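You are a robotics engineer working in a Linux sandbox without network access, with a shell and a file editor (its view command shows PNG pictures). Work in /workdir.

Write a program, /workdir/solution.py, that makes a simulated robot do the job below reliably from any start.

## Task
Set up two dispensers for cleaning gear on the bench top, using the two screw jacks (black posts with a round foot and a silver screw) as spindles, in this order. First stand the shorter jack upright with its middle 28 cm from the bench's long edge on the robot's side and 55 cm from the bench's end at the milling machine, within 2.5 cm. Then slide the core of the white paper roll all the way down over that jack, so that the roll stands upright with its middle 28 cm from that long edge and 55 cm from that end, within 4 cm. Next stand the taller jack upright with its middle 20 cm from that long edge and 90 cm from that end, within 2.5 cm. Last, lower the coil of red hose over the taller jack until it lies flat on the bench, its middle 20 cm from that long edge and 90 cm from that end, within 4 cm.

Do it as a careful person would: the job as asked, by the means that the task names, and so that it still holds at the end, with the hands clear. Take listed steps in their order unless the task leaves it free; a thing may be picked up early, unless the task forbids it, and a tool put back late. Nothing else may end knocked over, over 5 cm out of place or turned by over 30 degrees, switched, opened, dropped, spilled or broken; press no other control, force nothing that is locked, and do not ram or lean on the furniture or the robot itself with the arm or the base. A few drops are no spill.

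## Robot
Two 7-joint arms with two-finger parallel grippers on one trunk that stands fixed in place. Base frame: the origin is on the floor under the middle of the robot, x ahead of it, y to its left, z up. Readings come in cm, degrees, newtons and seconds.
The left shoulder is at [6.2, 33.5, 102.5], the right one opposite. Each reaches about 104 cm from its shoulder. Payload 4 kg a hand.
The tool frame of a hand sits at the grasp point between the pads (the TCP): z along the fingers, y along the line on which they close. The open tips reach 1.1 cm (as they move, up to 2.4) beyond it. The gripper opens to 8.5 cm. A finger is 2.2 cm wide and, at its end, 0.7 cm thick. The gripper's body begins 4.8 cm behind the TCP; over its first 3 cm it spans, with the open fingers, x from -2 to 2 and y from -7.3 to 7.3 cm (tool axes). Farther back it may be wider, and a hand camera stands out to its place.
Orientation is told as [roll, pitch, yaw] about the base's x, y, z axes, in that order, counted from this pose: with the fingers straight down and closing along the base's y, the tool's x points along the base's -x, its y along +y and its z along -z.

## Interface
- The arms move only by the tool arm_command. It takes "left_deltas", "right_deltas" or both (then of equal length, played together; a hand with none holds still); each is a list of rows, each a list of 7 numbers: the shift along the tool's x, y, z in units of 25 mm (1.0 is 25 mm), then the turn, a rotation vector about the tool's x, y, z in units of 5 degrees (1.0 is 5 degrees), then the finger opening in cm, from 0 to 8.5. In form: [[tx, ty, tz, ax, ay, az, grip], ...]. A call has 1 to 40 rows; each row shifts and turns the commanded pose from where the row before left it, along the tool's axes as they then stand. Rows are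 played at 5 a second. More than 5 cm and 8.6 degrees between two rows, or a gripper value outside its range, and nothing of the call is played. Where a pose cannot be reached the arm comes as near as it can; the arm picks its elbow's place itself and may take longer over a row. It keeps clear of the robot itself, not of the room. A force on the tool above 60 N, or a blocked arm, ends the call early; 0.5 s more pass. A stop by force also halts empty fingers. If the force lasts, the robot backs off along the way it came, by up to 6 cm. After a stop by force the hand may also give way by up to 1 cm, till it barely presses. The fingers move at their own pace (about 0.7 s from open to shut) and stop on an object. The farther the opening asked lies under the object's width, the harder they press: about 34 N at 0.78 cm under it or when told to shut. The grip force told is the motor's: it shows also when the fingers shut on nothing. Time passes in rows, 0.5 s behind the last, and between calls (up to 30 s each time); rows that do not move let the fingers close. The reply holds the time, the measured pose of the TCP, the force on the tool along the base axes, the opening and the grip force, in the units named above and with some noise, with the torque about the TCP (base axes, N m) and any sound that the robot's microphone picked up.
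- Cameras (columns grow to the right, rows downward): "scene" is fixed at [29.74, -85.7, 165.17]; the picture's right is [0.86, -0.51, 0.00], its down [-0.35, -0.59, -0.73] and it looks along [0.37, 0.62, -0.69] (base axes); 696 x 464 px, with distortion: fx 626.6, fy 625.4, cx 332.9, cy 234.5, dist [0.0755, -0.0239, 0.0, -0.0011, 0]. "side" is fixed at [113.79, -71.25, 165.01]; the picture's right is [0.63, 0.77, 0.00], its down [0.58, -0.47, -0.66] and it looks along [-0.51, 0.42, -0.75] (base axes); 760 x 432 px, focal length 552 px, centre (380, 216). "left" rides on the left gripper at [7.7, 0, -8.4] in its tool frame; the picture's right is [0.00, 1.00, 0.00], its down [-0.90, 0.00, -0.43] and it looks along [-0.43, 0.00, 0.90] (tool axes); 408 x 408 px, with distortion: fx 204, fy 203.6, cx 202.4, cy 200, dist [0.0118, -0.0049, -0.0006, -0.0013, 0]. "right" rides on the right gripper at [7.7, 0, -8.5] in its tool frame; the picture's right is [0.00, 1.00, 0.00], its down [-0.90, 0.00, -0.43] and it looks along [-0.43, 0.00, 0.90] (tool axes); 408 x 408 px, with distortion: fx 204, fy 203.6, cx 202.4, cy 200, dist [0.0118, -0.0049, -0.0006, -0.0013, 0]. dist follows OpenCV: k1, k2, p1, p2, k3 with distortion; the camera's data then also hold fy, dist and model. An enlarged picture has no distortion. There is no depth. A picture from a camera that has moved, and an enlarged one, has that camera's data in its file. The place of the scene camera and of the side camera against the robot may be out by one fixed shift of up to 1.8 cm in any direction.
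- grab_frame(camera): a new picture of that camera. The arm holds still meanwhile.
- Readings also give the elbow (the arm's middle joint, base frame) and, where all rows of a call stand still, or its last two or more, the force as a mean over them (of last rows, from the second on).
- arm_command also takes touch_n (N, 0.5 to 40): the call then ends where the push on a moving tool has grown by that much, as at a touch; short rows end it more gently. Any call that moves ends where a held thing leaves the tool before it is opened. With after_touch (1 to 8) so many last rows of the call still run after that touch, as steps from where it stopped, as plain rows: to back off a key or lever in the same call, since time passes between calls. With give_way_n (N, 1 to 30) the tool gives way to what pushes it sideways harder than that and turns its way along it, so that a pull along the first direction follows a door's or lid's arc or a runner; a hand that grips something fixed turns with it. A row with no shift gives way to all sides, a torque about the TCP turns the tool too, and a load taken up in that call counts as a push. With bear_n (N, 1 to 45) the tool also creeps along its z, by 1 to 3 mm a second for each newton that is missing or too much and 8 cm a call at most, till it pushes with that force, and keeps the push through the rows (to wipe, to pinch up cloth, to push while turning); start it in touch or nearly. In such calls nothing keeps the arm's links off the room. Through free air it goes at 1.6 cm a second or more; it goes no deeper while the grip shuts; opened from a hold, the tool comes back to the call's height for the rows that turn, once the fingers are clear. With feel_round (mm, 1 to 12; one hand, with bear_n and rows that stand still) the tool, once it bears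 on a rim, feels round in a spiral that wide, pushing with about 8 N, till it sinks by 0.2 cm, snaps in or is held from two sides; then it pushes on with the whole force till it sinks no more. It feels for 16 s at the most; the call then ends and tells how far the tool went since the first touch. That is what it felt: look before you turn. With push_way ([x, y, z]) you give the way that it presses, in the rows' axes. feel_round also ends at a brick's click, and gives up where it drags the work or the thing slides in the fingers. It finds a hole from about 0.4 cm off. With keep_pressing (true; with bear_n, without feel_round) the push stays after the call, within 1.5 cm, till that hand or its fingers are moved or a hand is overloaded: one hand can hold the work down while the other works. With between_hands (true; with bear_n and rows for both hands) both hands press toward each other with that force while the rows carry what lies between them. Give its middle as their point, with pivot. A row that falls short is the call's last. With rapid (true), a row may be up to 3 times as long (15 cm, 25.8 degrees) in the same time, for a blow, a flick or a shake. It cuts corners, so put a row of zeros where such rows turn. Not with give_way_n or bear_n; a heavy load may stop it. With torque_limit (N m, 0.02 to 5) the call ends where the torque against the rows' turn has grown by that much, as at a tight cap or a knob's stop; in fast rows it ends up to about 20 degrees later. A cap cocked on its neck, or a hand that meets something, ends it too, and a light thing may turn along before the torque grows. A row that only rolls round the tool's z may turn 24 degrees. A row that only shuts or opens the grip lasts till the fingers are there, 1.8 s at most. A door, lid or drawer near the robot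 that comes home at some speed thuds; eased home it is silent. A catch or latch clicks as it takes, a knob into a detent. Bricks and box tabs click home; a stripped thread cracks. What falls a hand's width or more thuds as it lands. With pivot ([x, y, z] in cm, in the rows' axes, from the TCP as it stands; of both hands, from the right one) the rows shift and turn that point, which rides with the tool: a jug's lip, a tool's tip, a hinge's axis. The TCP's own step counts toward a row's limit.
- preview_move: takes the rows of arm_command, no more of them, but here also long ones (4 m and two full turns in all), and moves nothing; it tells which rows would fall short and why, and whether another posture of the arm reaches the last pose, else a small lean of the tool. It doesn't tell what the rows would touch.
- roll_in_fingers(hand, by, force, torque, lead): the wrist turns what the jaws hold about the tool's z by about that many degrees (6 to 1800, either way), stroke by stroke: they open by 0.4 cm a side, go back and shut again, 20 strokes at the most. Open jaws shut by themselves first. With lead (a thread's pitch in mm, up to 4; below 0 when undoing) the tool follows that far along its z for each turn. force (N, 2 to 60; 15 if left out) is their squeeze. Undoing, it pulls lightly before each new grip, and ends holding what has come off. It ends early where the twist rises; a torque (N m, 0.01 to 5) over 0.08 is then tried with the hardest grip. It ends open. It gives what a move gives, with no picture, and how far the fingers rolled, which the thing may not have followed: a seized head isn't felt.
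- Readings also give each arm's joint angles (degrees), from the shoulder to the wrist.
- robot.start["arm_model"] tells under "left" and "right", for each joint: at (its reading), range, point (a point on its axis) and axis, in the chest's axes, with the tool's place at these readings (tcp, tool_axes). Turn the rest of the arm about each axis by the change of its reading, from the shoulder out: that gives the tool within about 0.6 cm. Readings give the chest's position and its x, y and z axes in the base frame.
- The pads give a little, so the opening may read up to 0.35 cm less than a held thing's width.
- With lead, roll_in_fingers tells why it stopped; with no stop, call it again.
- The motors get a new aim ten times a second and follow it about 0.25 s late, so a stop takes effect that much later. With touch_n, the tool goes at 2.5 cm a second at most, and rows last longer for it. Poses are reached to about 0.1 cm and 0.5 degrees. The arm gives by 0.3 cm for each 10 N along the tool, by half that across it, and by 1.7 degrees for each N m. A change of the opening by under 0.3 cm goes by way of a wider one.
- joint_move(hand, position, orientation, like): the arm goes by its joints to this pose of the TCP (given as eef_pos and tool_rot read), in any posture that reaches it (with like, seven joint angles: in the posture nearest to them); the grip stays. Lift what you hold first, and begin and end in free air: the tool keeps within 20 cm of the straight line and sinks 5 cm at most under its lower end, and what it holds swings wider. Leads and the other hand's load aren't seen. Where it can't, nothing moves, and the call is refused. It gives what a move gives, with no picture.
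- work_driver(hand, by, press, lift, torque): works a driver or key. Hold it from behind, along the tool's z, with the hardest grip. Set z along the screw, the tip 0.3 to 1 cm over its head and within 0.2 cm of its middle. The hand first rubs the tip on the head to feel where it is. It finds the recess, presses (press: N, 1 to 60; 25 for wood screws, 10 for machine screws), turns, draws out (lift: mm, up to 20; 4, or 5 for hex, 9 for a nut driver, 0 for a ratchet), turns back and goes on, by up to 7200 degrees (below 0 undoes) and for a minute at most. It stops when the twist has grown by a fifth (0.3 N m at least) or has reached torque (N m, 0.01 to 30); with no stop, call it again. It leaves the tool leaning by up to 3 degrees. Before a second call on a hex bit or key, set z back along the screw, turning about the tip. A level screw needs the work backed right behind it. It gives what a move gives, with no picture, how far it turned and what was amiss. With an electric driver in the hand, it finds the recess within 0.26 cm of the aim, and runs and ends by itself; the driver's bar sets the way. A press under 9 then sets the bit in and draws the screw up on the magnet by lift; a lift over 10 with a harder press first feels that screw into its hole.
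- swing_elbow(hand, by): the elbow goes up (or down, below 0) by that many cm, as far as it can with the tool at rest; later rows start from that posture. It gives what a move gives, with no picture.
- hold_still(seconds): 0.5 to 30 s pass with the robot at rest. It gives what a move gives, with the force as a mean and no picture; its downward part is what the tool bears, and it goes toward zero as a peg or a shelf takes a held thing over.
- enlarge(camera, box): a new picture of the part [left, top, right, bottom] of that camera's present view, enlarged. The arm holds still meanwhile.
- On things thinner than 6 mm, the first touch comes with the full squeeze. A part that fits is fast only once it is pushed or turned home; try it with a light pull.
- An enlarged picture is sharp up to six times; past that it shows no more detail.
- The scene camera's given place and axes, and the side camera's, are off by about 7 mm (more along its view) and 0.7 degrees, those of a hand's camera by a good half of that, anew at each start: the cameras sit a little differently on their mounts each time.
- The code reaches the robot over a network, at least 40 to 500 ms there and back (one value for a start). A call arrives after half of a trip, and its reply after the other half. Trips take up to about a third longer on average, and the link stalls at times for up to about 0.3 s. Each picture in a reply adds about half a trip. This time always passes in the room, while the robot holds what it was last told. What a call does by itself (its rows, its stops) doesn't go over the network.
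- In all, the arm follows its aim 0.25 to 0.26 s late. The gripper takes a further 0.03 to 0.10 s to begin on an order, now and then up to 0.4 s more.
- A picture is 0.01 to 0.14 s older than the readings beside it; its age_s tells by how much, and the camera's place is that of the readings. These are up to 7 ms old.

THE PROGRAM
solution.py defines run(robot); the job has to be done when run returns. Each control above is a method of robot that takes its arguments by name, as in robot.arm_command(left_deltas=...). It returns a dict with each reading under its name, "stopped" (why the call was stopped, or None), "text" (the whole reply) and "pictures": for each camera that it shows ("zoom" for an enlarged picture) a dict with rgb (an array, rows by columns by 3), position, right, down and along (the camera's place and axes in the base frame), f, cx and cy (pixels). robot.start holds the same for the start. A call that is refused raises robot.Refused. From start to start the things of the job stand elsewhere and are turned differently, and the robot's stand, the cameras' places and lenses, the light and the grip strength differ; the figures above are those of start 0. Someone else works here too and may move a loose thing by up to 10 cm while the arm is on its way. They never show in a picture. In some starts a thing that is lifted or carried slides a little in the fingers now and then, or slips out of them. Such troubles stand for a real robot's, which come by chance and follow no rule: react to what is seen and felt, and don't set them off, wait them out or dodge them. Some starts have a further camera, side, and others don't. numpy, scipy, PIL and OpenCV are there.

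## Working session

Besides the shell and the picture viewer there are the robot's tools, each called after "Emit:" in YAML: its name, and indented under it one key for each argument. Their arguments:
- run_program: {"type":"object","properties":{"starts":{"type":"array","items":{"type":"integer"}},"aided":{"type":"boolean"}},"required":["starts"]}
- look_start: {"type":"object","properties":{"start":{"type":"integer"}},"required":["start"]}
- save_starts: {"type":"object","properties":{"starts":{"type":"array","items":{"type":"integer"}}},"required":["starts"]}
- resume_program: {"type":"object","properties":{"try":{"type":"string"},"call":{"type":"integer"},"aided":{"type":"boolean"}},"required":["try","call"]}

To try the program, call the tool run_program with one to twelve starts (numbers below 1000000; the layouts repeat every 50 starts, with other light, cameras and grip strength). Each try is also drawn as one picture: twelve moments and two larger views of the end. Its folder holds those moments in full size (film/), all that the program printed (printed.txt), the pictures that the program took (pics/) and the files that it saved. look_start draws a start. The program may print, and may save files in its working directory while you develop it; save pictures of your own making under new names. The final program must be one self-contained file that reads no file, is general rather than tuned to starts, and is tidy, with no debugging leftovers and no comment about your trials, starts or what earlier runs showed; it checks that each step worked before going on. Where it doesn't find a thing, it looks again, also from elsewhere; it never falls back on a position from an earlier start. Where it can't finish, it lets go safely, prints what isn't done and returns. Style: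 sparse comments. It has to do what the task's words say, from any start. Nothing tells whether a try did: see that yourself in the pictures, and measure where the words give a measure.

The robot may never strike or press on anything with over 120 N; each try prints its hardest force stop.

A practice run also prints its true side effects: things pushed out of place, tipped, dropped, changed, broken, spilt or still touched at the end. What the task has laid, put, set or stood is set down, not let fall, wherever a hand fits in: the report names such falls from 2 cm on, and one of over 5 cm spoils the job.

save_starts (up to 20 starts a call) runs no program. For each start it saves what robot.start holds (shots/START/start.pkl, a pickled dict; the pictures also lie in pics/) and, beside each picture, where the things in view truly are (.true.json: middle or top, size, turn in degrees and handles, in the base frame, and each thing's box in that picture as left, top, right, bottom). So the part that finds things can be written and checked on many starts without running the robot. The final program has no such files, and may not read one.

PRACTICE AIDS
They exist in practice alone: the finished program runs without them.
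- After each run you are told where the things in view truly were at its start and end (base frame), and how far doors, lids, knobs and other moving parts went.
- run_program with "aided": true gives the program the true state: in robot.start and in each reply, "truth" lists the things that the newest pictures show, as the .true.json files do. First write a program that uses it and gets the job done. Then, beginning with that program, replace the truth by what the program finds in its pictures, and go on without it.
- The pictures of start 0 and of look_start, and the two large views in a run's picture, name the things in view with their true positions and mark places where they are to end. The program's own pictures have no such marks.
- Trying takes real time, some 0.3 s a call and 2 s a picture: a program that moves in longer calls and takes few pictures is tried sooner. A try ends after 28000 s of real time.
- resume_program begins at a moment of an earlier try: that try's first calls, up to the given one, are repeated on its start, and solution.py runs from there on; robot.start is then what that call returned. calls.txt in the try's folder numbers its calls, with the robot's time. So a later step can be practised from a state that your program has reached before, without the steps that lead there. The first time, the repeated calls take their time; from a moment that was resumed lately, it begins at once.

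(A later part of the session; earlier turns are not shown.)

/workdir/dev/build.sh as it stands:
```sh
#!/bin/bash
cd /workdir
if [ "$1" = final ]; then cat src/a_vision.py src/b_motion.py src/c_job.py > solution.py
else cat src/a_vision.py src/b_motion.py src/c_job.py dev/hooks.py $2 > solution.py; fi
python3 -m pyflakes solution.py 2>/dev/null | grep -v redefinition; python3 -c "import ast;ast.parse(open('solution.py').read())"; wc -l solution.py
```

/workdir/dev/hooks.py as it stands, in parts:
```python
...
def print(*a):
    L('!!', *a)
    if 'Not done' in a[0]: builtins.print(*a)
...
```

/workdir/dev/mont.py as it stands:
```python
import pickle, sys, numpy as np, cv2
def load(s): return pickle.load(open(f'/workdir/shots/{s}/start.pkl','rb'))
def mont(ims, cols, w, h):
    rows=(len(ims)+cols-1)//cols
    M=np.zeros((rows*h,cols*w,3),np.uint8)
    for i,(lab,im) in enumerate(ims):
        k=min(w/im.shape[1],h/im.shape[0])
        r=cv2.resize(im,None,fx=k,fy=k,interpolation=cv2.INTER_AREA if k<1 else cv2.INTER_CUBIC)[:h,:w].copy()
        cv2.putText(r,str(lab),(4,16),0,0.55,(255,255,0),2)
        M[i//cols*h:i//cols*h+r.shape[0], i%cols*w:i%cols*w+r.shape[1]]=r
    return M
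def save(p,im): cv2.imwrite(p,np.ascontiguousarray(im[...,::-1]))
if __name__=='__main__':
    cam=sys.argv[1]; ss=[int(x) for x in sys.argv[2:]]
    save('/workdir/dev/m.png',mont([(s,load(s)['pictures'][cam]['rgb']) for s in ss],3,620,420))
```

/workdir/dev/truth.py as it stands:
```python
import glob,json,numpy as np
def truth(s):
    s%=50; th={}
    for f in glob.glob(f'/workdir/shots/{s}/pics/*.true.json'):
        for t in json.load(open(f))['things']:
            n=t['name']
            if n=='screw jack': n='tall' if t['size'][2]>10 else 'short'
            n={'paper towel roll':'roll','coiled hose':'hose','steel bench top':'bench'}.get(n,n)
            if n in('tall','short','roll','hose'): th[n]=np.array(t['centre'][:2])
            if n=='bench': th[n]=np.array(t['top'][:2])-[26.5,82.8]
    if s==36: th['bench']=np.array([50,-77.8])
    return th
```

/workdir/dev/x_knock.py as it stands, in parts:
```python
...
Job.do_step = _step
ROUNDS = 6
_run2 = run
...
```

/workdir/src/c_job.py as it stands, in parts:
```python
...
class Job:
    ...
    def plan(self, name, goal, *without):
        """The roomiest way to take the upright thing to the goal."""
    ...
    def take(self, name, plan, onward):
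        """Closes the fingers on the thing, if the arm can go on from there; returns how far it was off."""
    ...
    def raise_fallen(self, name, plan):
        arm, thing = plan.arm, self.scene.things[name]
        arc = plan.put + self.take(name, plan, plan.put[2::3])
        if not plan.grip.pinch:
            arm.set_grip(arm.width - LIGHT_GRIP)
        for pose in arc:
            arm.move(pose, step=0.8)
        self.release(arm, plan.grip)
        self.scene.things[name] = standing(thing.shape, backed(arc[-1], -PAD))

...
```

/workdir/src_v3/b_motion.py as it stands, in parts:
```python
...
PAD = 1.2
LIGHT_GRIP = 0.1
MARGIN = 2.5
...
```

```bash
cd /workdir; export OMP_NUM_THREADS=1; time python3 dev/fake.py 0 0 50 > /tmp/f0.txt; grep -E '!!|UNDONE|NOVIEW|HIGH|\(P\)| c-?[0-9]' /tmp/f0.txt; echo; time python3 dev/fake.py 1 0 50 > /tmp/f1.txt; grep -E '!!|UNDONE|NOVIEW|HIGH|\(P\)| c-?[0-9]' /tmp/f1.txt
```

```text
1 7s s:r25/-0 r:r36/2(P) r:r22/-8 t:l25/0 h:l0/9
2 6s s:r25/-0 r:r32/2(P) r:r22/-8 t:r25/0 h:l0/-65
3 6s s:r45/20 r:r34/2(P) r:r22/-8 t:l25/0 h:l0/-53
7 12s s:r30/0 r:r48/2(P) r:r22/-8 t:l25/0 h:l0/54
8 9s s:r25/-0 r:r40/2(P) r:r22/-8 t:r25/-0 h:l0/19
10 12s s:r25/-0 r:l22/3(P) r:r22/-7 t:l25/0 h:l0/42
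14 7s s:r25/-0 r:r34/2(P) r:r22/-8 t:r25/0 h:l0/-65
17 7s s:r25/0 r:r32/2(P) r:r22/-8 t:r25/0 h:l0/41
20 8s s:r25/0 r:r52/2(P) r:r22/-8 t:l25/0 h:l0/-65
32 10s s:r25/0 r:r52/2(P) r:r22/-8 t:r30/0 h:l0/-102
33 10s s:r25/0 r:r42/2(P) r:r22/-8 t:l25/0 h:l20/-31
36 6s s:r25/0 r:l22/3(P) r:r22/-8 t:r25/0 h:l0/-53
37 9s s:r25/0 r:r54/2(P) r:r22/-8 t:r25/0 h:l0/-65
39 8s s:r25/0 r:r46/2(P) r:r22/-8 t:l25/0 h:l0/-66
40 5s s:r25/-0 r:r16/3 t:r25/-0 h:l0/10 c0.9s2.6
41 8s s:r10/-10 r:r30/2(P) r:r22/-8 t:r25/0 h:l0/-66
44 8s s:r25/-0 r:r34/2(P) r:r22/-8 t:r30/0 h:l0/54
48 9s s:r25/0 r:r48/2(P) r:r22/-8 t:l25/0 h:l0/9

0 6s [hose[73.4 15.5]] s:r25/-0 r:r22/3 h:l0/-11(P) t:r25/0 h:l20/-20
1 9s [tall[ 62.5 -15.7]] s:r25/-0 r:r36/2(P) r:r22/-8 t:r25/0 h:l0/9
2 7s [short[ 60.  -36.1]] s:r25/0 r:r32/2(P) r:r22/-8 t:r25/0 h:l0/-65
3 6s [roll[ 89.8 -12.9]] s:r25/0 r:r38/2(P) r:r22/-8 t:l25/0 h:l0/-53
4 6s [roll[ 76.  -22.8]] r:r12/3(P) s:r30/-0 r:r22/3 t:l35/-0 h:l0/54
7 10s [short[ 57.6 -12.6]] s:r30/0 r:r48/2(P) r:r22/-8 t:l25/0 h:l0/54
8 8s [short[ 63.9 -44.1]] s:r25/-0 r:r40/2(P) r:r22/-8 t:r25/-0 h:l0/19
14 5s [short[ 66.4 -26.4]] s:r10/-10 r:r34/2(P) r:r22/-8 t:r25/0 h:l0/-65
17 6s [short[ 74.3 -25.1]] s:r25/0 r:r32/2(P) r:r22/-8 t:r25/0 h:l0/41
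20 9s [tall[63.  12.4]] s:r25/0 r:r52/2(P) r:r22/-8 t:l25/0 h:l0/-65
24 6s [hose[75.2 22.4]] s:r25/-0 r:r22/3 h:l0/-11(P) t:r30/-0 h:l0/53
27 7s [roll[83.9 -2.4]] s:r25/-0 r:r34/2(P) r:r22/-8 t:r25/0 h:l0/-65
30 6s [roll[82.2 -1. ]] s:r25/0 r:r32/2(P) r:r22/3 t:r25/0 h:l20/-0
32 8s [hose[71.7 25. ]] s:r25/0 r:r52/2(P) r:r22/-8 t:r30/0 h:l0/54
36 5s [short[ 66.6 -23.4]] s:r25/0 r:l22/3(P) r:r22/-8 t:r25/0 h:l0/-53
37 6s [tall[62.1  0.4]] s:r25/0 r:r54/2(P) r:r22/-8 t:l25/0 h:l0/-65
39 6s [tall[53.6  7.8]] s:r25/0 r:r46/2(P) r:r22/-8 t:l25/0 h:l0/-66
40 3s [tall[ 53.9 -12.2]] s:r25/-0 r:r16/3 t:r25/0 h:l0/10 c0.9s2.6
41 5s [tall[ 62.6 -17.2]] s:r35/70 r:r30/2(P) r:r22/-8 t:r25/0 h:l0/-66
44 5s [tall[ 65.3 -22.1]] s:r25/-0 r:r34/2(P) r:r22/-8 t:r30/-0 h:l0/54
48 6s [short[ 54.7 -22. ]] s:r20/0 r:r48/2(P) r:r22/-8 t:l25/0 h:l0/9
real	2m39.211s
user	4m45.552s
sys	0m1.529s

real	2m15.249s
user	4m4.760s
sys	0m1.302s
```

```bash
cd /workdir; python3 -c "
import sys; sys.path.insert(0,'dev')
from truth import truth
for s in (4,12,15,18,5,9): print(s,truth(s))"; python3 dev/mk_knock.py 4:t:0 12:t:-30 15:t:40 18:r:-10; dev/build.sh dev dev/x_knock.py
```

```text
4 {'short': array([ 85.8, -34.3]), 'bench': array([ 55. , -82.8]), 'roll': array([ 78.4, -16.4]), 'tall': array([84.2,  1.5]), 'hose': array([68.6, 27.5])}
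12 {'short': array([ 70.5, -23. ]), 'bench': array([ 50. , -82.8]), 'roll': array([ 57.7, -11.2]), 'tall': array([59.5, 13.6]), 'hose': array([68., 32.])}
15 {'short': array([ 61.2, -26.3]), 'bench': array([ 50. , -77.8]), 'roll': array([74. ,  2.4]), 'tall': array([58.3,  5.9]), 'hose': array([60.4, 35.6])}
18 {'short': array([ 64.6, -26.9]), 'bench': array([ 50. , -82.8]), 'roll': array([68.4, -9.5]), 'tall': array([54. ,  5.6]), 'hose': array([64.7, 27.6])}
5 {'short': array([ 61.2, -18.4]), 'bench': array([ 50. , -82.8]), 'roll': array([ 81.5, -15. ]), 'tall': array([59.6, -8.7]), 'hose': array([68.5, 30.9])}
9 {'short': array([ 60.5, -30.3]), 'bench': array([ 50. , -87.8]), 'roll': array([73.4,  4.4]), 'tall': array([57.9,  5.4]), 'hose': array([69.2, 26.3])}
1387 solution.py
```

```bash
cd /workdir; python3 dev/mk_knock.py 4:t:-110 12:t:-30 15:t:-60 18:t:0; dev/build.sh dev dev/x_knock.py
```

```text
1387 solution.py
```

Emit:
run_program:
  starts: [4,12,15,18]
  aided: true

```text
start 4: the program ran to its end; ended at 156 s after 72 calls; force stops 0; side effects: screw jack tipped; picture: runs/023_start4/film.png
truly, at the start (base frame, cm): screw jack middle [85.8, -34.3, 75.6], turned -176.0 degrees; steel bench top top [81.5, 0.0, 72.0], turned 180.0 degrees; paper towel roll middle [78.4, -16.4, 83.5], turned -78.0 degrees; screw jack middle [84.2, 1.5, 78.0], turned -20.0 degrees; coiled hose middle [68.6, 27.5, 75.4], turned -80.0 degrees; cycle stop button middle [52.3, -67.9, 112.6], slid to -0.0 (shut 0.0, open 0.4); cycle start button middle [52.3, -68.8, 117.4], slid to -0.0 (shut 0.0, open 0.4); emergency stop button middle [52.5, -67.7, 122.9], slid to 0.0 (shut 0.0, open 0.8); count zero key middle [58.3, -70.0, 120.8],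 slid to -0.0 (shut 0.0, open 0.2); end key middle [60.7, -69.4, 117.9], slid to -0.0 (shut 0.0, open 0.2); feed dial middle [63.5, -67.9, 113.2], turned to 30.0 degrees (shut -90.0, open 90.0); hold key middle [60.6, -70.0, 120.8], slid to -0.0 (shut 0.0, open 0.2); rel key middle [63.0, -69.4, 117.7], slid to -0.0 (shut 0.0, open 0.2); a lock key middle [60.3, -70.6, 123.7], slid to -0.0 (shut 0.0, open 0.2); degreaser bottle trigger middle [58.1, 53.9, 90.0], turned to -0.0 degrees (shut 0.0, open 20.0); abs key middle [65.3, -69.4, 117.7], slid to -0.0 (shut 0.0, open 0.2)
truly, at the end (base frame, cm): screw jack middle [85.8, -34.3, 75.6], turned -176.0 degrees; steel bench top top [81.5, 0.0, 72.0], turned 180.0 degrees; paper towel roll middle [76.5, -22.4, 83.5], turned -149.0 degrees; screw jack middle [87.4, -7.9, 74.4], turned 150.0 degrees; coiled hose middle [68.6, 27.5, 75.4], turned -80.0 degrees; cycle stop button middle [52.3, -67.9, 112.6], slid to -0.0 (shut 0.0, open 0.4); emergency stop button middle [52.5, -67.7, 122.9], slid to 0.0 (shut 0.0, open 0.8); degreaser bottle trigger middle [58.1, 53.9, 90.0], turned to -0.0 degrees (shut 0.0, open 20.0); feed dial middle [63.5, -67.9, 113.2], turned to 30.0 degrees (shut -90.0, open 90.0); cycle start button middle [52.3, -68.8, 117.4], slid to -0.0 (shut 0.0, open 0.4); end key middle [60.7, -69.4, 117.9], slid to -0.0 (shut 0.0, open 0.2); rel key middle [63.0, -69.4, 117.7], slid to -0.0 (shut 0.0, open 0.2); count zero key middle [58.3, -70.0, 120.8], slid to -0.0 (shut 0.0, open 0.2); hold key middle [60.6, -70.0, 120.8], slid to -0.0 (shut 0.0, open 0.2); abs key middle [65.3, -69.4, 117.7], slid to -0.0 (shut 0.0, open 0.2); mode dial middle [72.0, -67.8, 112.8], turned to 60.0 degrees (shut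 -60.0, open 60.0)
truly, parts that move: cycle stop button slides from 0 (shut) to 4 (open) mm: -0 at the start, -0 to -0 on the way, -0 at the end; cycle start button slides from 0 (shut) to 4 (open) mm: -0 at the start, -0 to -0 on the way, -0 at the end; emergency stop button slides from 0 (shut) to 8 (open) mm: 0 at the start, 0 to 0 on the way, 0 at the end; count zero key slides from 0 (shut) to 2 (open) mm: -0 at the start, -0 to -0 on the way, -0 at the end; end key slides from 0 (shut) to 2 (open) mm: -0 at the start, -0 to -0 on the way, -0 at the end; feed dial turns from -90 (shut) to 90 (open) degrees: 30 at the start, 30 to 30 on the way, 30 at the end; hold key slides from 0 (shut) to 2 (open) mm: -0 at the start, -0 to -0 on the way, -0 at the end; rel key slides from 0 (shut) to 2 (open) mm: -0 at the start, -0 to -0 on the way, -0 at the end
Not done: the short jack isn't in its place.
Not done: the paper roll isn't in its place.
Not done: the tall jack isn't in its place.
Not done: the hose coil isn't in its place.

start 12: the program ran to its end; ended at 589 s after 301 calls; force stops 0; side effects: screw jack tipped; picture: runs/023_start12/film.png
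truly, at the start (base frame, cm): screw jack middle [70.5, -23.0, 75.6], turned 1.0 degrees; steel bench top top [76.5, 0.0, 72.0], turned 180.0 degrees; paper towel roll middle [57.7, -11.2, 83.5], turned 95.0 degrees; screw jack middle [59.5, 13.6, 78.0], turned -31.0 degrees; coiled hose middle [68.0, 32.0, 75.4], turned 180.0 degrees; jack five head middle [59.5, 13.6, 93.0], turned to -0.0 degrees (shut 0.0, open 3600.0); jack five thread middle [59.5, 13.6, 86.3], slid to -0.0 (shut 0.0, open 2.0); jack three head middle [70.5, -23.0, 84.0], turned to -0.0 degrees (shut 0.0, open 3600.0); jack three thread middle [70.5, -23.0, 79.3], slid to -0.0 (shut 0.0, open 2.0); degreaser bottle trigger middle [53.1, 53.9, 90.0], turned to -0.0 degrees (shut 0.0, open 20.0); degreaser bottle middle [56.0, 55.0, 83.2], turned 20.0 degrees
truly, at the end (base frame, cm): screw jack middle [70.5, -23.0, 75.6], turned 1.0 degrees; steel bench top top [76.5, 0.0, 72.0], turned 180.0 degrees; paper towel roll middle [57.7, -11.2, 83.5], turned 95.0 degrees; screw jack middle [67.5, 10.4, 74.4], turned -135.0 degrees; coiled hose middle [68.0, 32.0, 75.4], turned 180.0 degrees; jack three head middle [70.5, -23.0, 84.0], turned to -0.0 degrees (shut 0.0, open 3600.0); jack three thread middle [70.5, -23.0, 79.3], slid to -0.0 (shut 0.0, open 2.0); degreaser bottle trigger middle [53.1, 53.9, 90.0], turned to -0.0 degrees (shut 0.0, open 20.0); degreaser bottle middle [56.0, 55.0, 83.2], turned 20.0 degrees; program eighteen key middle [70.3, -67.7, 102.2], slid to -0.0 (shut 0.0, open 0.2); program fifteen key middle [70.3, -67.7, 104.5], slid to -0.0 (shut 0.0, open 0.2); program seventeen key middle [72.3, -67.7, 102.2], slid to -0.0 (shut 0.0, open 0.2); program fourteen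 key middle [72.3, -67.7, 104.5], slid to -0.0 (shut 0.0, open 0.2); program sixteen key middle [74.4, -67.7, 102.2], slid to -0.0 (shut 0.0, open 0.2); program thirteen key middle [74.4, -67.7, 104.5], slid to -0.0 (shut 0.0, open 0.2); program nine key middle [78.2, -67.7, 102.2], slid to -0.0 (shut 0.0, open 0.2)
truly, parts that move: jack five head turns from 0 (shut) to 3600 (open) degrees: -0 at the start, -0 to 0.9 on the way, 0.7 at the end; jack five thread slides from 0 (shut) to 20 (open) mm: -0 at the start, -0 to -0 on the way, 0 at the end; jack three head turns from 0 (shut) to 3600 (open) degrees: -0 at the start, -0 to -0 on the way, -0 at the end; jack three thread slides from 0 (shut) to 20 (open) mm: -0 at the start, -0 to -0 on the way, -0 at the end; degreaser bottle trigger turns from 0 (shut) to 20 (open) degrees: -0 at the start, -0 to -0 on the way, -0 at the end; vice two front jaw slides from 0 (shut) to 12 (open) mm: 6.1 at the start, 6.1 to 6.1 on the way, 6.1 at the end; program eighteen key slides from 0 (shut) to 2 (open) mm: -0 at the start, -0 to -0 on the way, -0 at the end; program fifteen key slides from 0 (shut) to 2 (open) mm: -0 at the start, -0 to -0 on the way, -0 at the end
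Not done: the short jack isn't in its place.
Not done: the paper roll isn't in its place.
Not done: the tall jack isn't in its place.
Not done: the hose coil isn't in its place.

start 15: the program ran to its end; ended at 581 s after 281 calls; force stops 0; side effects: screw jack tipped; picture: runs/023_start15/film.png
truly, at the start (base frame, cm): screw jack middle [61.2, -26.3, 75.6], turned 54.0 degrees; steel bench top top [76.5, 5.0, 72.0], turned 180.0 degrees; paper towel roll middle [74.0, 2.4, 83.5], turned -29.0 degrees; screw jack middle [58.3, 5.9, 78.0], turned -176.0 degrees; coiled hose middle [60.4, 35.6, 75.4], turned 179.0 degrees; jack five head middle [58.3, 5.9, 93.0], turned to -0.0 degrees (shut 0.0, open 3600.0); jack five thread middle [58.3, 5.9, 86.3], slid to -0.0 (shut 0.0, open 2.0); jack three head middle [61.2, -26.3, 84.0], turned to -0.0 degrees (shut 0.0, open 3600.0); jack three thread middle [61.2, -26.3, 79.3], slid to -0.0 (shut 0.0, open 2.0); degreaser bottle trigger middle [53.1, 58.9, 90.0], turned to -0.0 degrees (shut 0.0, open 20.0)
truly, at the end (base frame, cm): screw jack middle [61.2, -26.3, 75.6], turned 54.0 degrees; steel bench top top [76.5, 5.0, 72.0], turned 180.0 degrees; paper towel roll middle [74.0, 2.4, 83.5], turned -29.0 degrees; screw jack middle [59.0, -1.2, 74.4], turned -168.0 degrees; coiled hose middle [60.4, 35.6, 75.4], turned 179.0 degrees; jack three head middle [61.2, -26.3, 84.0], turned to -0.0 degrees (shut 0.0, open 3600.0); jack three thread middle [61.2, -26.3, 79.3], slid to -0.0 (shut 0.0, open 2.0); jack five head middle [62.4, -15.7, 73.3], turned to 4.8 degrees (shut 0.0, open 3600.0); jack five thread middle [60.9, -9.2, 73.8], slid to 0.0 (shut 0.0, open 2.0); degreaser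 bottle trigger middle [53.1, 58.9, 90.0], turned to -0.0 degrees (shut 0.0, open 20.0); program eighteen key middle [70.3, -62.7, 102.2], slid to -0.0 (shut 0.0, open 0.2); program fifteen key middle [70.3, -62.7, 104.5], slid to -0.0 (shut 0.0, open 0.2); program seventeen key middle [72.3, -62.7, 102.2], slid to -0.0 (shut 0.0, open 0.2); program fourteen key middle [72.3, -62.7, 104.5], slid to -0.0 (shut 0.0, open 0.2); program sixteen key middle [74.4, -62.7, 102.2], slid to -0.0 (shut 0.0, open 0.2); program thirteen key middle [74.4, -62.7, 104.5], slid to -0.0 (shut 0.0, open 0.2)
truly, parts that move: jack five head turns from 0 (shut) to 3600 (open) degrees: -0 at the start, -0 to 4.8 on the way, 4.8 at the end; jack five thread slides from 0 (shut) to 20 (open) mm: -0 at the start, -0 to -0 on the way, 0 at the end; jack three head turns from 0 (shut) to 3600 (open) degrees: -0 at the start, -0 to -0 on the way, -0 at the end; jack three thread slides from 0 (shut) to 20 (open) mm: -0 at the start, -0 to -0 on the way, -0 at the end; degreaser bottle trigger turns from 0 (shut) to 20 (open) degrees: -0 at the start, -0 to -0 on the way, -0 at the end; program eighteen key slides from 0 (shut) to 2 (open) mm: -0 at the start, -0 to -0 on the way, -0 at the end; program fourteen key slides from 0 (shut) to 2 (open) mm: -0 at the start, -0 to -0 on the way, -0 at the end; program seventeen key slides from 0 (shut) to 2 (open) mm: -0 at the start, -0 to -0 on the way, -0 at the end
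Not done: the short jack isn't in its place.
Not done: the paper roll isn't in its place.
Not done: the tall jack isn't in its place.
Not done: the hose coil isn't in its place.

start 18: the program ran to its end; ended at 549 s after 233 calls; force stops 0; side effects: screw jack tipped; picture: runs/023_start18/film.png
truly, at the start (base frame, cm): screw jack middle [64.6, -26.9, 75.6], turned -90.0 degrees; steel bench top top [76.5, 0.0, 72.0], turned -180.0 degrees; paper towel roll middle [68.4, -9.5, 83.5], turned 40.0 degrees; screw jack middle [54.0, 5.6, 78.0], turned -179.0 degrees; coiled hose middle [64.7, 27.6, 75.4], turned 164.0 degrees; jack three head middle [64.6, -26.9, 84.0], turned to -0.0 degrees (shut 0.0, open 3600.0); jack five head middle [54.0, 5.6, 93.0], turned to -0.0 degrees (shut 0.0, open 3600.0); jack three thread middle [64.6, -26.9, 79.3], slid to -0.0 (shut 0.0, open 2.0); jack five thread middle [54.0, 5.6, 86.3], slid to -0.0 (shut 0.0, open 2.0); degreaser bottle trigger middle [53.1, 54.0, 90.0], turned to -0.0 degrees (shut 0.0, open 20.0); degreaser bottle middle [56.0, 55.0, 83.2], turned 20.0 degrees
truly, at the end (base frame, cm): screw jack middle [64.6, -26.9, 75.6], turned -90.0 degrees; steel bench top top [76.5, 0.0, 72.0], turned -180.0 degrees; paper towel roll middle [68.4, -9.5, 83.5], turned 40.0 degrees; screw jack middle [60.3, 13.0, 74.5], turned 105.0 degrees; coiled hose middle [64.7, 27.6, 75.4], turned 164.0 degrees; jack three head middle [64.6, -26.9, 84.0], turned to -0.0 degrees (shut 0.0, open 3600.0); jack three thread middle [64.6, -26.9, 79.3], slid to -0.0 (shut 0.0, open 2.0); degreaser bottle trigger middle [53.1, 54.0, 90.0], turned to -0.0 degrees (shut 0.0, open 20.0); degreaser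 bottle middle [56.0, 55.0, 83.2], turned 20.0 degrees; program eighteen key middle [70.3, -67.7, 102.2], slid to -0.0 (shut 0.0, open 0.2); program fifteen key middle [70.3, -67.7, 104.5], slid to -0.0 (shut 0.0, open 0.2); program twelve key middle [70.3, -67.7, 106.8], slid to -0.0 (shut 0.0, open 0.2); program seventeen key middle [72.3, -67.7, 102.2], slid to -0.0 (shut 0.0, open 0.2); program fourteen key middle [72.3, -67.7, 104.5], slid to -0.0 (shut 0.0, open 0.2); program eleven key middle [72.3, -67.7, 106.8], slid to -0.0 (shut 0.0, open 0.2); program sixteen key middle [74.4, -67.7, 102.2], slid to -0.0 (shut 0.0, open 0.2)
truly, parts that move: jack three head turns from 0 (shut) to 3600 (open) degrees: -0 at the start, -0 to -0 on the way, -0 at the end; jack five head turns from 0 (shut) to 3600 (open) degrees: -0 at the start, -0 to 0.6 on the way, 0.2 at the end; jack three thread slides from 0 (shut) to 20 (open) mm: -0 at the start, -0 to -0 on the way, -0 at the end; jack five thread slides from 0 (shut) to 20 (open) mm: -0 at the start, -0 to -0 on the way, 0 at the end; degreaser bottle trigger turns from 0 (shut) to 20 (open) degrees: -0 at the start, -0 to -0 on the way, -0 at the end; vice two front jaw slides from 0 (shut) to 12 (open) mm: 6.1 at the start, 6.1 to 6.1 on the way, 6.1 at the end; program eighteen key slides from 0 (shut) to 2 (open) mm: -0 at the start, -0 to -0 on the way, -0 at the end; program fifteen key slides from 0 (shut) to 2 (open) mm: -0 at the start, -0 to -0 on the way, -0 at the end
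Not done: the short jack isn't in its place.
Not done: the paper roll isn't in its place.
Not done: the tall jack isn't in its place.
Not done: the hose coil isn't in its place.
```

```bash
cd /workdir; python3 dev/ev.py 023; for s in 4 12; do echo == $s; sed -n '/KNOCKED/,$p' runs/023_start$s/log.txt | grep -E "sup|TRUE|^[<>!N]" | sed -E 's/  +/ /g' | cut -c1-130 | head -52; done
```

```text
12 589 ANYWHERE RAISE ANYWHERE RAISE LEFT [short #127l6 z77 row5: stopped in row 5 (left hand): the held thing l] RAISE ANYWHERE RAISE ANYWHERE RAISE ANYWHERE [short #300r7 z101: Not done: the short jack isn't in its place.] [short #300r7 z101: Not done: the paper roll isn't in its place.] [short #300r7 z101: Not done: the tall jack isn't in its place.] [short #300r7 z101: Not done: the hose coil isn't in its place.]
15 580 ANYWHERE RAISE ANYWHERE RAISE ANYWHERE RAISE ANYWHERE RAISE [short #223l10 z81: the tall jack isn't where it was] RAISE ANYWHERE [short #280r7 z101: Not done: the short jack isn't in its place.] [short #280r7 z101: Not done: the paper roll isn't in its place.] [short #280r7 z101: Not done: the tall jack isn't in its place.] [short #280r7 z101: Not done: the hose coil isn't in its place.]
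18 548 ANYWHERE RAISE [short #67l10 z82: the tall jack isn't where it was] RAISE ANYWHERE RAISE ANYWHERE [short #178r7 z101: the tall jack wasn't found] ANYWHERE [short #206r7 z102: the tall jack wasn't found] ANYWHERE [short #232r7 z103: the tall jack wasn't found] [short #232r7 z103: Not done: the short jack isn't in its place.] [short #232r7 z103: Not done: the paper roll isn't in its place.] [short #232r7 z103: Not done: the tall jack isn't in its place.] [short #232r7 z103: Not done: the hose coil isn't in its place.]
4 150 ANYWHERE [short #57r7 z101: no room to handle the tall jack] [short #62l7 z115: no room to handle the tall jack] [short #62l7 z115: no room to handle the tall jack] [short #62l7 z115: no room to handle the tall jack] [short #62l7 z115: no room to handle the tall jack] [short #62l7 z115: Not done: the short jack isn't in its place.] [short #62l7 z115: Not done: the paper roll isn't in its place.] [short #62l7 z115: Not done: the tall jack isn't in its place.] [short #62l7 z115: Not done: the hose coil isn't in its place.]
== 4
> survey
 TRUE paper (76.5, -22.4, 83.5) (11.2, 11.2, 23.0)
 TRUE tall (87.4, -7.9, 74.4) (5.6, 5.6, 12.1)
 sup 0.87 v2 hose [68.77 27.62 72. ] err[0.17 0.12]
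 sup 0.16 v2 paper [ 81.02 -18.56 72. ] err[4.52 3.84]
 sup 0.94 v2 paper [ 76.7 -22.35 72. ] err[0.2 0.05]
 sup 0.18 v2 tall [85.84 -1.14 72. ] err[-1.56 6.76]
 sup 0.26 v2 tall [87.89 -4.18 72. ] err[0.49 3.72]
 sup 0.23 v2 tall [74.03 16.59 72. ] err[-13.37 24.49]
 sup 0.13 v2 tall [ 78.87 -11.27 72. ] err[-8.53 -3.37]
 sup 0.82 v2 short [ 85.91 -34.35 72. ] err[ 0.11 -0.05]
 sup 0.20 v3 tall [85.81 -1.18 72. ] err[-1.59 6.72]
 sup 0.22 v3 tall [87.84 -4.36 72. ] err[0.44 3.54]
 sup 0.21 v3 tall [74.43 16.7 72. ] err[-12.97 24.6 ]
 sup 0.16 v3 tall [ 86.81 -12.44 72. ] err[-0.59 -4.54]
 sup 0.19 v4 tall [85.71 -1.09 72. ] err[-1.69 6.81]
 sup 0.26 v4 tall [87.89 -4.19 72. ] err[0.49 3.71]
 sup 0.30 v4 tall [74.33 16.7 72. ] err[-13.07 24.6 ]
 sup 0.15 v4 tall [ 86.85 -12.37 72. ] err[-0.55 -4.47]
 sup 0.18 v5 tall [85.8 -1.18 72. ] err[-1.6 6.72]
 sup 0.27 v5 tall [87.8 -4.23 72. ] err[0.4 3.67]
 sup 0.28 v5 tall [74.3 16.68 72. ] err[-13.1 24.58]
 sup 0.16 v5 tall [ 87.07 -10.9 72. ] err[-0.33 -3. ]
 sup 0.18 v6 tall [85.8 -1.18 72. ] err[-1.6 6.72]
 sup 0.29 v6 tall [87.72 -4.19 72. ] err[0.32 3.71]
 sup 0.28 v6 tall [74.3 16.68 72. ] err[-13.1 24.58]
 sup 0.16 v6 tall [ 87.12 -10.5 72. ] err[-0.28 -2.6 ]
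 sup 0.74 v6 tall [ 85.92 -34.37 72. ] err[ -1.48 -26.47]
 sup 0.29 v6 tall [87.75 -4.16 72. ] err[0.35 3.74]
 sup 0.34 v6 tall [93.5 37.93 72. ] err[ 6.1 45.83]
 sup 0.33 v6 tall [77.02 19.65 72. ] err[-10.38 27.55]
 sup 0.29 v6 tall [90.85 32.37 72. ] err[ 3.45 40.27]
 sup 0.24 v6 tall [101.71 29.79 72. ] err[14.31 37.69]
 sup 0.34 v6 tall [101.83 33.38 72. ] err[14.43 41.28]
 sup 0.23 v6 tall [ 69.27 -21.14 72. ] err[-18.13 -13.24]
 sup 0.80 v6 tall [88.33 -1.84 74.8 ] ax[-0.12 -0.99] sq0.00 err[-0.37 -4.84]
< find_anywhere 49.6s tall [88.33 -1.84 74.8 ] ax[-0.12 -0.99] sq0.00 err[-0.37 -4.84]
> do_step short jack
< plan_raising 0.0s tall jack None
> make_room tall jack
< plan_raising 0.0s tall jack None
< plan_raising 0.0s tall jack None
< plan_raising 0.0s tall jack None
!! Trying again: no room to handle the tall jack
> survey
 sup 0.87 v2 hose [68.8 27.65 72. ] err[0.2 0.15]
 sup 0.93 v2 paper [ 76.69 -22.33 72. ] err[0.19 0.07]
 sup 0.71 v2 tall [88.34 -1.82 74.8 ] ax[-0.12 -0.99] sq0.00 err[-0.39 -4.82]
 sup 0.82 v2 short [ 85.91 -34.33 72. ] err[ 0.11 -0.03]
> do_step short jack
< plan_raising 0.0s tall jack None
> make_room tall jack
== 12
> survey
 TRUE tall (68.0, 10.3, 74.4) (5.6, 5.6, 12.1)
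 sup 0.95 v2 hose [68.08 32.07 72. ] err[0.08 0.07]
 sup 0.91 v2 paper [ 57.67 -11.28 72. ] err[-0.03 -0.08]
 sup 0.21 v2 tall [61.22 13.35 72. ] err[-6.78 3.05]
 sup 0.34 v2 tall [63.65 11.67 72. ] err[-4.35 1.37]
 sup 0.00 v2 tall [56.99 1.26 72. ] err[-11.01 -9.04]
 sup 0.30 v2 tall [68.52 21.83 72. ] err[ 0.52 11.53]
 sup 0.87 v2 short [ 70.49 -23.05 72. ] err[-0.01 -0.05]
 sup 0.16 v3 tall [61.22 13.39 72. ] err[-6.78 3.09]
 sup 0.34 v3 tall [63.04 12.03 72. ] err[-4.96 1.73]
 sup 0.31 v3 tall [73.63 23.11 72. ] err[ 5.63 12.81]
 sup 0.28 v3 tall [71.35 9.84 72. ] err[ 3.35 -0.46]
 sup 0.07 v4 tall [60.22 13.35 72. ] err[-7.78 3.05]
 sup 0.29 v4 tall [63.16 11.99 72. ] err[-4.84 1.69]
 sup 0.41 v4 tall [74.65 22.84 72. ] err[ 6.65 12.54]
 sup 0.26 v4 tall [71.39 9.8 72. ] err[ 3.39 -0.5 ]
 sup 0.07 v5 tall [60.22 13.35 72. ] err[-7.78 3.05]
 sup 0.29 v5 tall [63.16 11.99 72. ] err[-4.84 1.69]
 sup 0.41 v5 tall [74.65 22.84 72. ] err[ 6.65 12.54]
 sup 0.26 v5 tall [71.39 9.8 72. ] err[ 3.39 -0.5 ]
 sup 0.07 v6 tall [60.22 13.35 72. ] err[-7.78 3.05]
 sup 0.29 v6 tall [63.16 11.99 72. ] err[-4.84 1.69]
 sup 0.41 v6 tall [74.65 22.84 72. ] err[ 6.65 12.54]
 sup 0.26 v6 tall [71.39 9.8 72. ] err[ 3.39 -0.5 ]
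 sup 0.83 v6 tall [ 70.45 -23.1 72. ] err[ 2.45 -33.4 ]
 sup 0.29 v6 tall [64.13 11.74 72. ] err[-3.87 1.44]
 sup 0.26 v6 tall [87.22 33.05 72. ] err[19.22 22.75]
 sup 0.17 v6 tall [ 50.53 -65.89 72. ] err[-17.47 -76.19]
 sup 0.24 v6 tall [94.92 29.8 72. ] err[26.92 19.5 ]
 sup 0.32 v6 tall [96.96 33.43 72. ] err[28.96 23.13]
 sup 0.25 v6 tall [88.36 37.87 72. ] err[20.36 27.57]
 sup 0.26 v6 tall [71.39 9.8 72. ] err[ 3.39 -0.5 ]
 sup 0.78 v6 tall [62.37 12.56 74.8 ] ax[ 0.93 -0.37] sq0.00 err[ 4.55 -1.84]
< find_anywhere 49.3s tall [62.37 12.56 74.8 ] ax[ 0.93 -0.37] sq0.00 err[ 4.55 -1.84]
> do_step short jack
< plan_raising 0.1s tall jack left pick [ 81.43 4.89 74.74 -21.92 20. 0. ] end [ 59.22 13.82 93.93 -21.92 20. 0. ]
> raise_fallen tall jack
> take tall jack
 sup 0.86 v1 tall [62.27 12.58 74.8 ] ax[ 0.92 -0.38] sq0.00 err[ 4.44 -1.85]
 sup 0.85 v1 hose [67.95 32.03 72. ] err[-0.05 0.03]
 sup 0.92 v1 paper [ 57.68 -11.17 72. ] err[-0.02 0.03]
> survey
 sup 0.94 v2 hose [68.08 32.05 72. ] err[0.08 0.05]
 sup 0.91 v2 paper [ 57.68 -11.27 72. ] err[-0.02 -0.07]
 sup 0.14 v2 tall [60.8 14.04 72. ] err[-7.2 3.84]
 sup 0.31 v2 tall [63.14 11.83 72. ] err[-4.86 1.63]
 sup 0.38 v2 tall [69.32 21.99 72. ] err[ 1.32 11.79]
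 sup 0.28 v2 tall [71.27 9.77 72. ] err[ 3.27 -0.43]
 sup 0.89 v2 short [ 70.48 -23.06 72. ] err[-0.02 -0.06]
 sup 0.12 v3 tall [60.81 14.04 72. ] err[-7.19 3.84]
 sup 0.36 v3 tall [62.86 12.04 72. ] err[-5.14 1.84]
```

```bash
cd /workdir; for s in 12 15; do echo == $s; sed -n '/> take tall/,/> survey/p' runs/023_start$s/log.txt | grep -vE "sup " | sed -E 's/ q\[[^]]*\]//; s/ d\[[^]]*\]//; s/  +/ /g' | cut -c1-130 | head -34; done; ls runs/023_start12/pics | grep png | tr '\n' ' '
```

```text
== 12
> take tall jack
 #59 t145 arm r11 [ 44.2 -40.1 115.1 -0. 14.9 0. ] w8.52 F[-0.7 -0.6 0.2] 
 #60 t150 joi r0 [ 44. -40. 115. -0. 15. 0.] w8.52 F[-0.3 0.8 -0.6] 
 #61 t152 arm r3 [ 44. -40. 115. -0. 15. 0.] w8.52 F[ 0. -0.1 0.1] 
 #63 t154 arm l9 [ 58.6 14.2 106.2 -21.6 33.9 0. ] w8.48 F[ 0.7 -0.6 -0.3] 
 #64 pic left
 #65 t156 arm l3 [ 58.6 14.2 106.2 -21.7 33.9 0. ] w5.67 F[-0.2 -0. -0.3] 
 #67 t159 arm l10 [ 78.9 5.8 81.2 -21.9 20.1 0.1] w5.67 F[ 1. -0.1 -0.4] 
 #68 pic left
 #70 t160 arm l3 [ 79.1 5.7 81.3 -21.9 20.1 0.1] w5.67 F[ 0. -0.1 -0. ] 
 #71 t164 arm l16 [ 81.3 4.7 74.8 -22.3 19.6 -0.3] w5.67 F[ 0.2 -0.1 -0. ] touch2.5 
 #72 pic left
 #73 t166 arm l3 [ 81.3 4.8 74.8 -22.3 19.7 -0.3] w2.81 F[-0. 0.3 0.3] 
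 #74 t168 arm l3 [ 81.3 4.7 74.8 -22.3 19.6 -0.3] w2.81 F[ 0. 0.2 -0.1] 
 #75 t170 arm l6 [ 80.9 5.1 77.6 -21.8 20. -0.2] w2.77 F[-0.4 -0.1 -0.1] 
 #76 t171 arm l6 [ 80.3 5.2 80.3 -21.8 20. 0.3] w2.77 F[-0. -0.3 -0.1] 
 #77 t173 arm l6 [ 79. 5.7 83. -22.1 20.2 -0.1] w2.77 F[0. 0.1 0.3] 
 #78 t175 arm l6 [ 77.7 6.4 85.3 -21.7 19.8 -0.2] w2.77 F[-0.3 -0.1 -0.1] 
 #79 t177 arm l6 [ 76.1 7. 87.5 -22. 20.3 0.2] w2.77 F[ 0.1 -0.3 0. ] 
 #80 t179 arm l6 [ 74. 7.7 89.6 -22. 19.8 0.2] w2.77 F[-0.4 -0.2 0.2] 
 #81 t180 arm l6 [ 71.8 8.6 91. -22. 20. -0.2] w2.77 F[-0. 0.2 0.2] 
 #82 t182 arm l6 [ 69.7 9.6 92.6 -22. 20. -0.2] w2.77 F[ 0.2 -0. -0.1] 
 #83 t184 arm l6 [ 66.8 10.6 93.4 -21.9 20. 0.4] w2.77 F[-0.1 -0.2 0.2] 
 #84 t186 arm l6 [ 64.4 11.6 94. -21.8 20.1 -0.1] w2.77 F[-0.2 0. 0.2] 
 #85 t188 arm l6 [ 61.8 12.7 94. -21.9 20.1 -0.1] w2.77 F[-0.2 0.2 0. ] 
 #86 t190 arm l6 [ 59. 13.8 94. -21.9 19.7 -0.1] w2.77 F[0.2 0.4 0.2] 
 #87 t191 arm l3 [ 59.1 13.8 94. -21.9 19.7 -0.1] w5.76 F[ 0.2 -0. 0. ] 
 #88 t194 arm l10 [ 56.7 14.8 100.7 -21.9 19.7 -0.1] w5.76 F[-0. 0.4 0.2] 
 #90 t196 arm r6 [ 54.9 -30. 114.9 -0.1 19.9 -0.1] w8.52 F[ 0.3 0.5 -0.1] 
 #92 t198 arm l6 [ 54.9 23.8 115.1 0. 20. 0.1] w5.76 F[-0.4 0.3 0.8] 
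> survey
> take tall jack
 #112 t253 arm r11 [ 44. -39.9 115. -0.3 14.8 0.3] w8.52 F[-1.2 -0.5 0.7] 
 #113 t258 joi r0 [ 44. -40. 115. -0.2 15.2 0.1] w8.52 F[-0.1 0.8 -0.1] 
== 15
> take tall jack
 #59 t149 arm r11 [ 44. -40.1 114.8 -0. 15.3 0.2] w8.53 F[-0.4 -0.1 0.6] 
 #60 t155 joi r0 [ 44. -40. 115. -0.2 15.1 0.1] w8.53 F[ 0.3 0.2 -0.3] 
 #61 t156 arm r3 [ 43.9 -40. 115. -0.1 15.2 0.1] w8.53 F[0.2 0.1 0.2] 
 #63 t159 arm l13 [ 56.7 6.2 105.8 -75.1 34.1 -0.3] w8.53 F[ 0.7 -0.6 -0. ] 
 #64 pic left
 #65 t162 arm l3 [ 56.7 6.3 105.8 -75.1 34.1 -0.3] w5.72 F[ 0.1 0.1 -0.1] 
 #67 t164 arm l10 [ 62.2 -14.7 81.3 -75. 20. 0. ] w5.72 F[ 0.8 -0.3 -0.5] 
 #68 pic left
 #70 t166 arm l3 [ 62.3 -15.1 81.4 -75.3 19.8 0.2] w5.72 F[-0.1 0. -0.1] 
 #71 t170 arm l17 [ 62.9 -17.5 74.6 -75.3 19.8 0.2] w5.72 F[-0.1 -0.2 -0.3] touch2.5 
 #72 pic left
 #73 t172 arm l3 [ 62.9 -17.5 74.7 -75.5 20. -0.2] w2.79 F[-0.2 0. 0.2] 
 #74 t174 arm l3 [ 62.9 -17.5 74.7 -75.5 20. -0.2] w2.79 F[-0. -0.3 0.4] 
 #75 t176 arm l6 [ 62.8 -17. 77.4 -75. 19.9 -0.2] w2.79 F[ 0.2 -1.6 -2.9] 
 #76 t177 arm l6 [ 62.6 -16.2 80.3 -75. 20. 0.5] w2.79 F[ 0.2 -0.9 -2.8] 
 #77 t179 arm l6 [ 62.3 -15.1 83.2 -75.2 20. 0.1] w2.67 F[-0. -0. -0.1] 
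 #78 t181 arm l6 [ 62. -13.7 85.4 -75.2 20.2 -0.3] w2.67 F[-0.2 -0. -0.2] 
 #79 t183 arm l6 [ 61.5 -11.9 87.5 -75.2 19.9 0.1] w2.67 F[ 0. 0.1 -0.2] 
 #80 t185 arm l6 [ 60.9 -9.8 89.5 -75.2 19.9 0.1] w2.67 F[-0.2 0.1 0. ] 
 #81 t187 arm l6 [ 60.3 -7.6 91.1 -75.2 19.9 0. ] w2.67 F[-0.3 0.2 -0. ] 
 #82 t189 arm l6 [ 59.7 -5.1 92.5 -75.2 19.9 0.1] w2.67 F[-0.1 0.1 0.2] 
 #83 t191 arm l6 [ 59. -2.5 93.4 -75.1 20.2 -0.3] w2.67 F[-0.1 0. 0.2] 
 #84 t192 arm l6 [ 58.3 0.3 94. -75.1 19.9 0.2] w2.67 F[0.1 0.4 0.1] 
 #85 t194 arm l6 [ 57.5 3. 94.1 -75.1 19.9 0.2] w2.67 F[-0.2 0. 0.4] 
 #86 t196 arm l6 [ 56.9 5.8 93.9 -75.1 20.2 -0.3] w2.67 F[-0.3 0.3 0. ] 
 #87 t198 arm l3 [ 56.9 5.8 93.9 -75.1 20.2 -0.3] w5.67 F[-0.1 0.2 0.1] 
 #88 t201 arm l10 [ 56.4 8.1 100.4 -75.1 20.2 -0.3] w5.67 F[ 0.2 0.2 -0.2] 
 #90 t203 arm r6 [ 55. -30. 115. 0.1 19.7 -0.2] w8.53 F[ 1. 0.5 -0.2] 
 #92 t206 arm l13 [ 55. 24. 115.1 0. 19.9 0.1] w5.67 F[-0.3 0.6 0.4] 
> survey
> take tall jack
 #112 t263 arm r11 [ 44. -40. 114.9 -0.2 14.8 0.4] w8.53 F[-0.6 -0.4 0.6] 
 #113 t268 joi r0 [ 43.9 -40. 115. 0.1 15.1 0. ] w8.53 F[ 0.1 -0.3 0.7] 
000_left.png 000_right.png 000_scene.png 000_side.png 009_right.png 010_left.png 016_left.png 022_right.png 025_right.png 029_right.png 050_right.png 051_left.png 057_left.png 063_right.png 067_right.png 071_right.png 080_left.png 085_left.png 089_left.png 113_right.png 115_left.png 120_left.png 126_right.png 129_right.png 133_right.png 141_left.png 145_left.png 149_left.png 160_right.png 161_left.png 166_left.png 169_left.png 174_left.png 197_right.png 198_left.png 203_left.png 208_right.png 212_right.png 215_right.png 223_left.png 226_left.png 231_left.png 253_right.png 254_left.png 259_left.png 267_right.png 272_right.png 277_right.png 285_left.png 288_left.png 292_left.png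 314_right.png 315_left.png 321_left.png 328_right.png 333_right.png 339_right.png 
```

```bash
cd /workdir; cat > /tmp/v.py <<'E'
import sys; sys.path.insert(0,'/workdir/dev')
import mont, numpy as np
from PIL import Image
fs=sys.argv[2:]; cols=int(sys.argv[1])
mont.save('/workdir/dev/m.png',mont.mont([(f.split('start')[1][:22],np.array(Image.open(f).convert('RGB'))) for f in fs],cols,408,408))
E
cp /tmp/v.py dev/v.py; python3 dev/v.py 3 runs/023_start12/pics/089_left.png runs/023_start12/pics/149_left.png runs/023_start12/pics/174_left.png; sed -n '/> take tall/,$p' runs/023_start12/log.txt | grep -vE "sup " | sed -E 's/ q\[[^]]*\]//; s/ d\[[^]]*\]//; s/  +/ /g' | cut -c1-200 | grep -E "#12[3-8] |#14[0-9] " | head -20; grep -h -A12 -m1 "take short" runs/021_start1*/log.txt | head -0; grep -E " w[12]\.[0-9]+ " runs/022_start102/log.txt | sed -E 's/ q\[[^]]*\]//; s/ d\[[^]]*\]//; s/  +/ /g' | cut -c1-120 | head -14
```

```text
 #123 t270 arm l17 [ 81.2 5. 74.7 -22.2 20.1 0. ] w5.76 F[-0.1 -0.2 0. ] touch2.5 
 #124 pic left
 #125 t272 arm l3 [ 81.2 5. 74.7 -22.2 20.1 0. ] w2.78 F[ 0.2 -0.4 0.2] 
 #126 t274 arm l3 [ 81.2 5. 74.7 -22.2 20.1 0. ] w2.78 F[-0.1 -0.3 0.1] 
 #127 t275 arm l6 [ 81. 4.8 77.2 -22.6 20.3 0.1] w2.69 F[ 0.3 0. -0.5] stopped in row 5 (left hand): the held thing left the tool; 
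 #128 t277 arm l3 [ 80.9 4.8 77.2 -22.6 20.3 0.1] w5.78 F[-0.2 0. 0.2] 
 #140 pic left
 #142 t293 arm l10 [ 78.4 5.5 80.9 -23.1 19.9 0. ] w5.78 F[ 0.6 -0. -0.4] 
 #143 pic left
 #145 t294 arm l3 [ 78.8 5.7 81.4 -23.1 20. -0. ] w5.78 F[ 0.2 -0.1 0.1] 
 #146 t298 arm l17 [ 81.2 5. 74.8 -23.1 20. -0. ] w5.78 F[ 0.2 -0. -0.3] touch2.5 
 #147 pic left
 #148 t300 arm l3 [ 81.2 5. 74.8 -23.1 20. -0.1] w2.79 F[-0.4 -0.6 0.6] 
 #149 t301 arm l3 [ 81.2 5. 74.8 -22.9 20. -0.1] w2.79 F[-0.2 -0.3 0.2] 
 #35 t78 arm r3 [ 62.7 -44.7 83.7 -11.5 25.2 0.2] w2.77 F[0.4 1.2 0.5] 
 #36 t80 arm r6 [ 62.8 -44.8 86.2 -11.6 25.2 0.1] w2.77 F[ 0.1 0.3 -6.9] 
 #38 t91 arm r25 [ 78.1 -28. 86. 4.4 25. -0.2] w2.77 F[-0. 0.1 -7.4] touch4 
 #39 t92 arm r3 [ 78.2 -28. 86.1 4.4 25.2 0.3] w2.77 F[ 0.2 -0. -7. ] touch4 
 #40 t97 arm r29 [ 78.2 -28. 83.7 4.5 25.2 0.2] w2.77 F[-0.1 0.2 -4.5] touch5 stopped in row 21 (right hand): the force 
 #141 t282 arm r3 [ 56.9 -17.7 93. 17.6 25. 0. ] w2.7 F[-0.4 0.6 0. ] 
 #142 t284 arm r6 [ 56.8 -17.8 95.4 17.5 24.8 0. ] w2.7 F[-0. 0.2 -9.6] 
 #144 t296 arm r30 [69.8 6.8 95.6 32. 25.3 -0.4] w2.7 F[ 0.5 0. -9.5] touch4 
 #145 t299 arm r3 [69.8 6.6 95.7 32. 24.8 0.1] w2.7 F[ 0. 0.1 -9.6] touch4 
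 #146 t304 arm r30 [69.8 6.7 93. 32.1 24.9 -0.1] w2.7 F[ 0.2 -0.1 -6.5] touch5 stopped in row 21 (right hand): the force
 #168 t339 arm l3 [ 54.8 26.3 75.5 -73.1 0.3 -0.1] w2.79 F[-0.2 0.8 0.6] 
 #169 t341 arm l6 [ 54.7 26.2 78.1 -73.5 0.1 -0.4] w2.79 F[ 0.1 0.2 -7.4] 
 #171 t345 arm l1 [ 54.8 26.2 78.1 -73.5 0.2 -0.3] w2.79 F[ 0.1 -0. -7.6] touch4 
 #172 t356 arm l28 [ 58.3 17.5 101.5 -57.5 0.3 0. ] w2.79 F[-0.1 -0.1 -7.3] touch4 
```

View /workdir/dev/m.png

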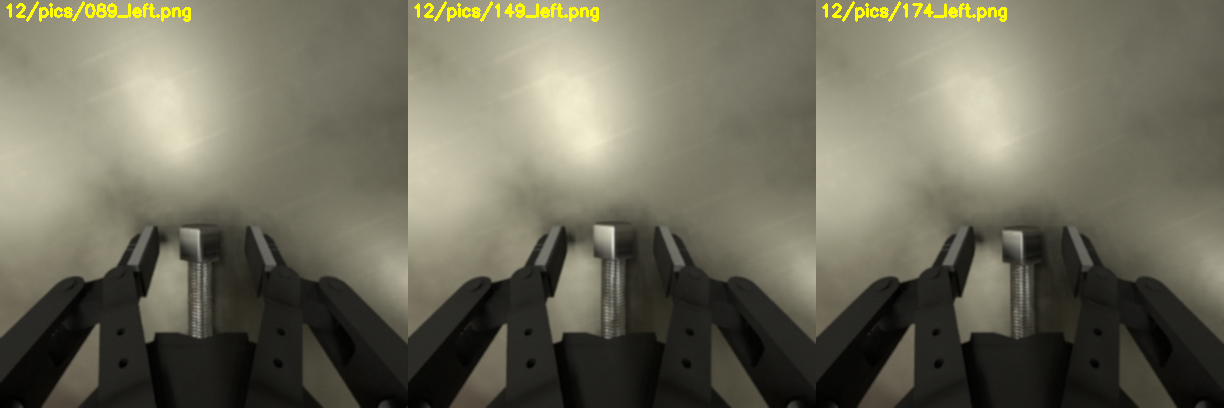

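```bash
cd /workdir; sed -i 's/^LIGHT_GRIP = 0.1/LIGHT_GRIP = 0.35/' src/b_motion.py; python3 - <<'E'
p='src/c_job.py'; s=open(p).read()
s=s.replace("""        arc = plan.put + self.take(name, plan, plan.put[2::3])
""","""        arc = plan.put + self.take(name, plan, plan.put[2::3])
        self.failed_picks.append(plan.pick)
""")
open(p,'w').write(s)
E
python3 dev/mk_knock.py 12:t:-30 15:t:-60 18:s:-20; sed -i 's/^ROUNDS = 6/ROUNDS = 4/' dev/x_knock.py; dev/build.sh dev dev/x_knock.py
```

```text
1388 solution.py
```

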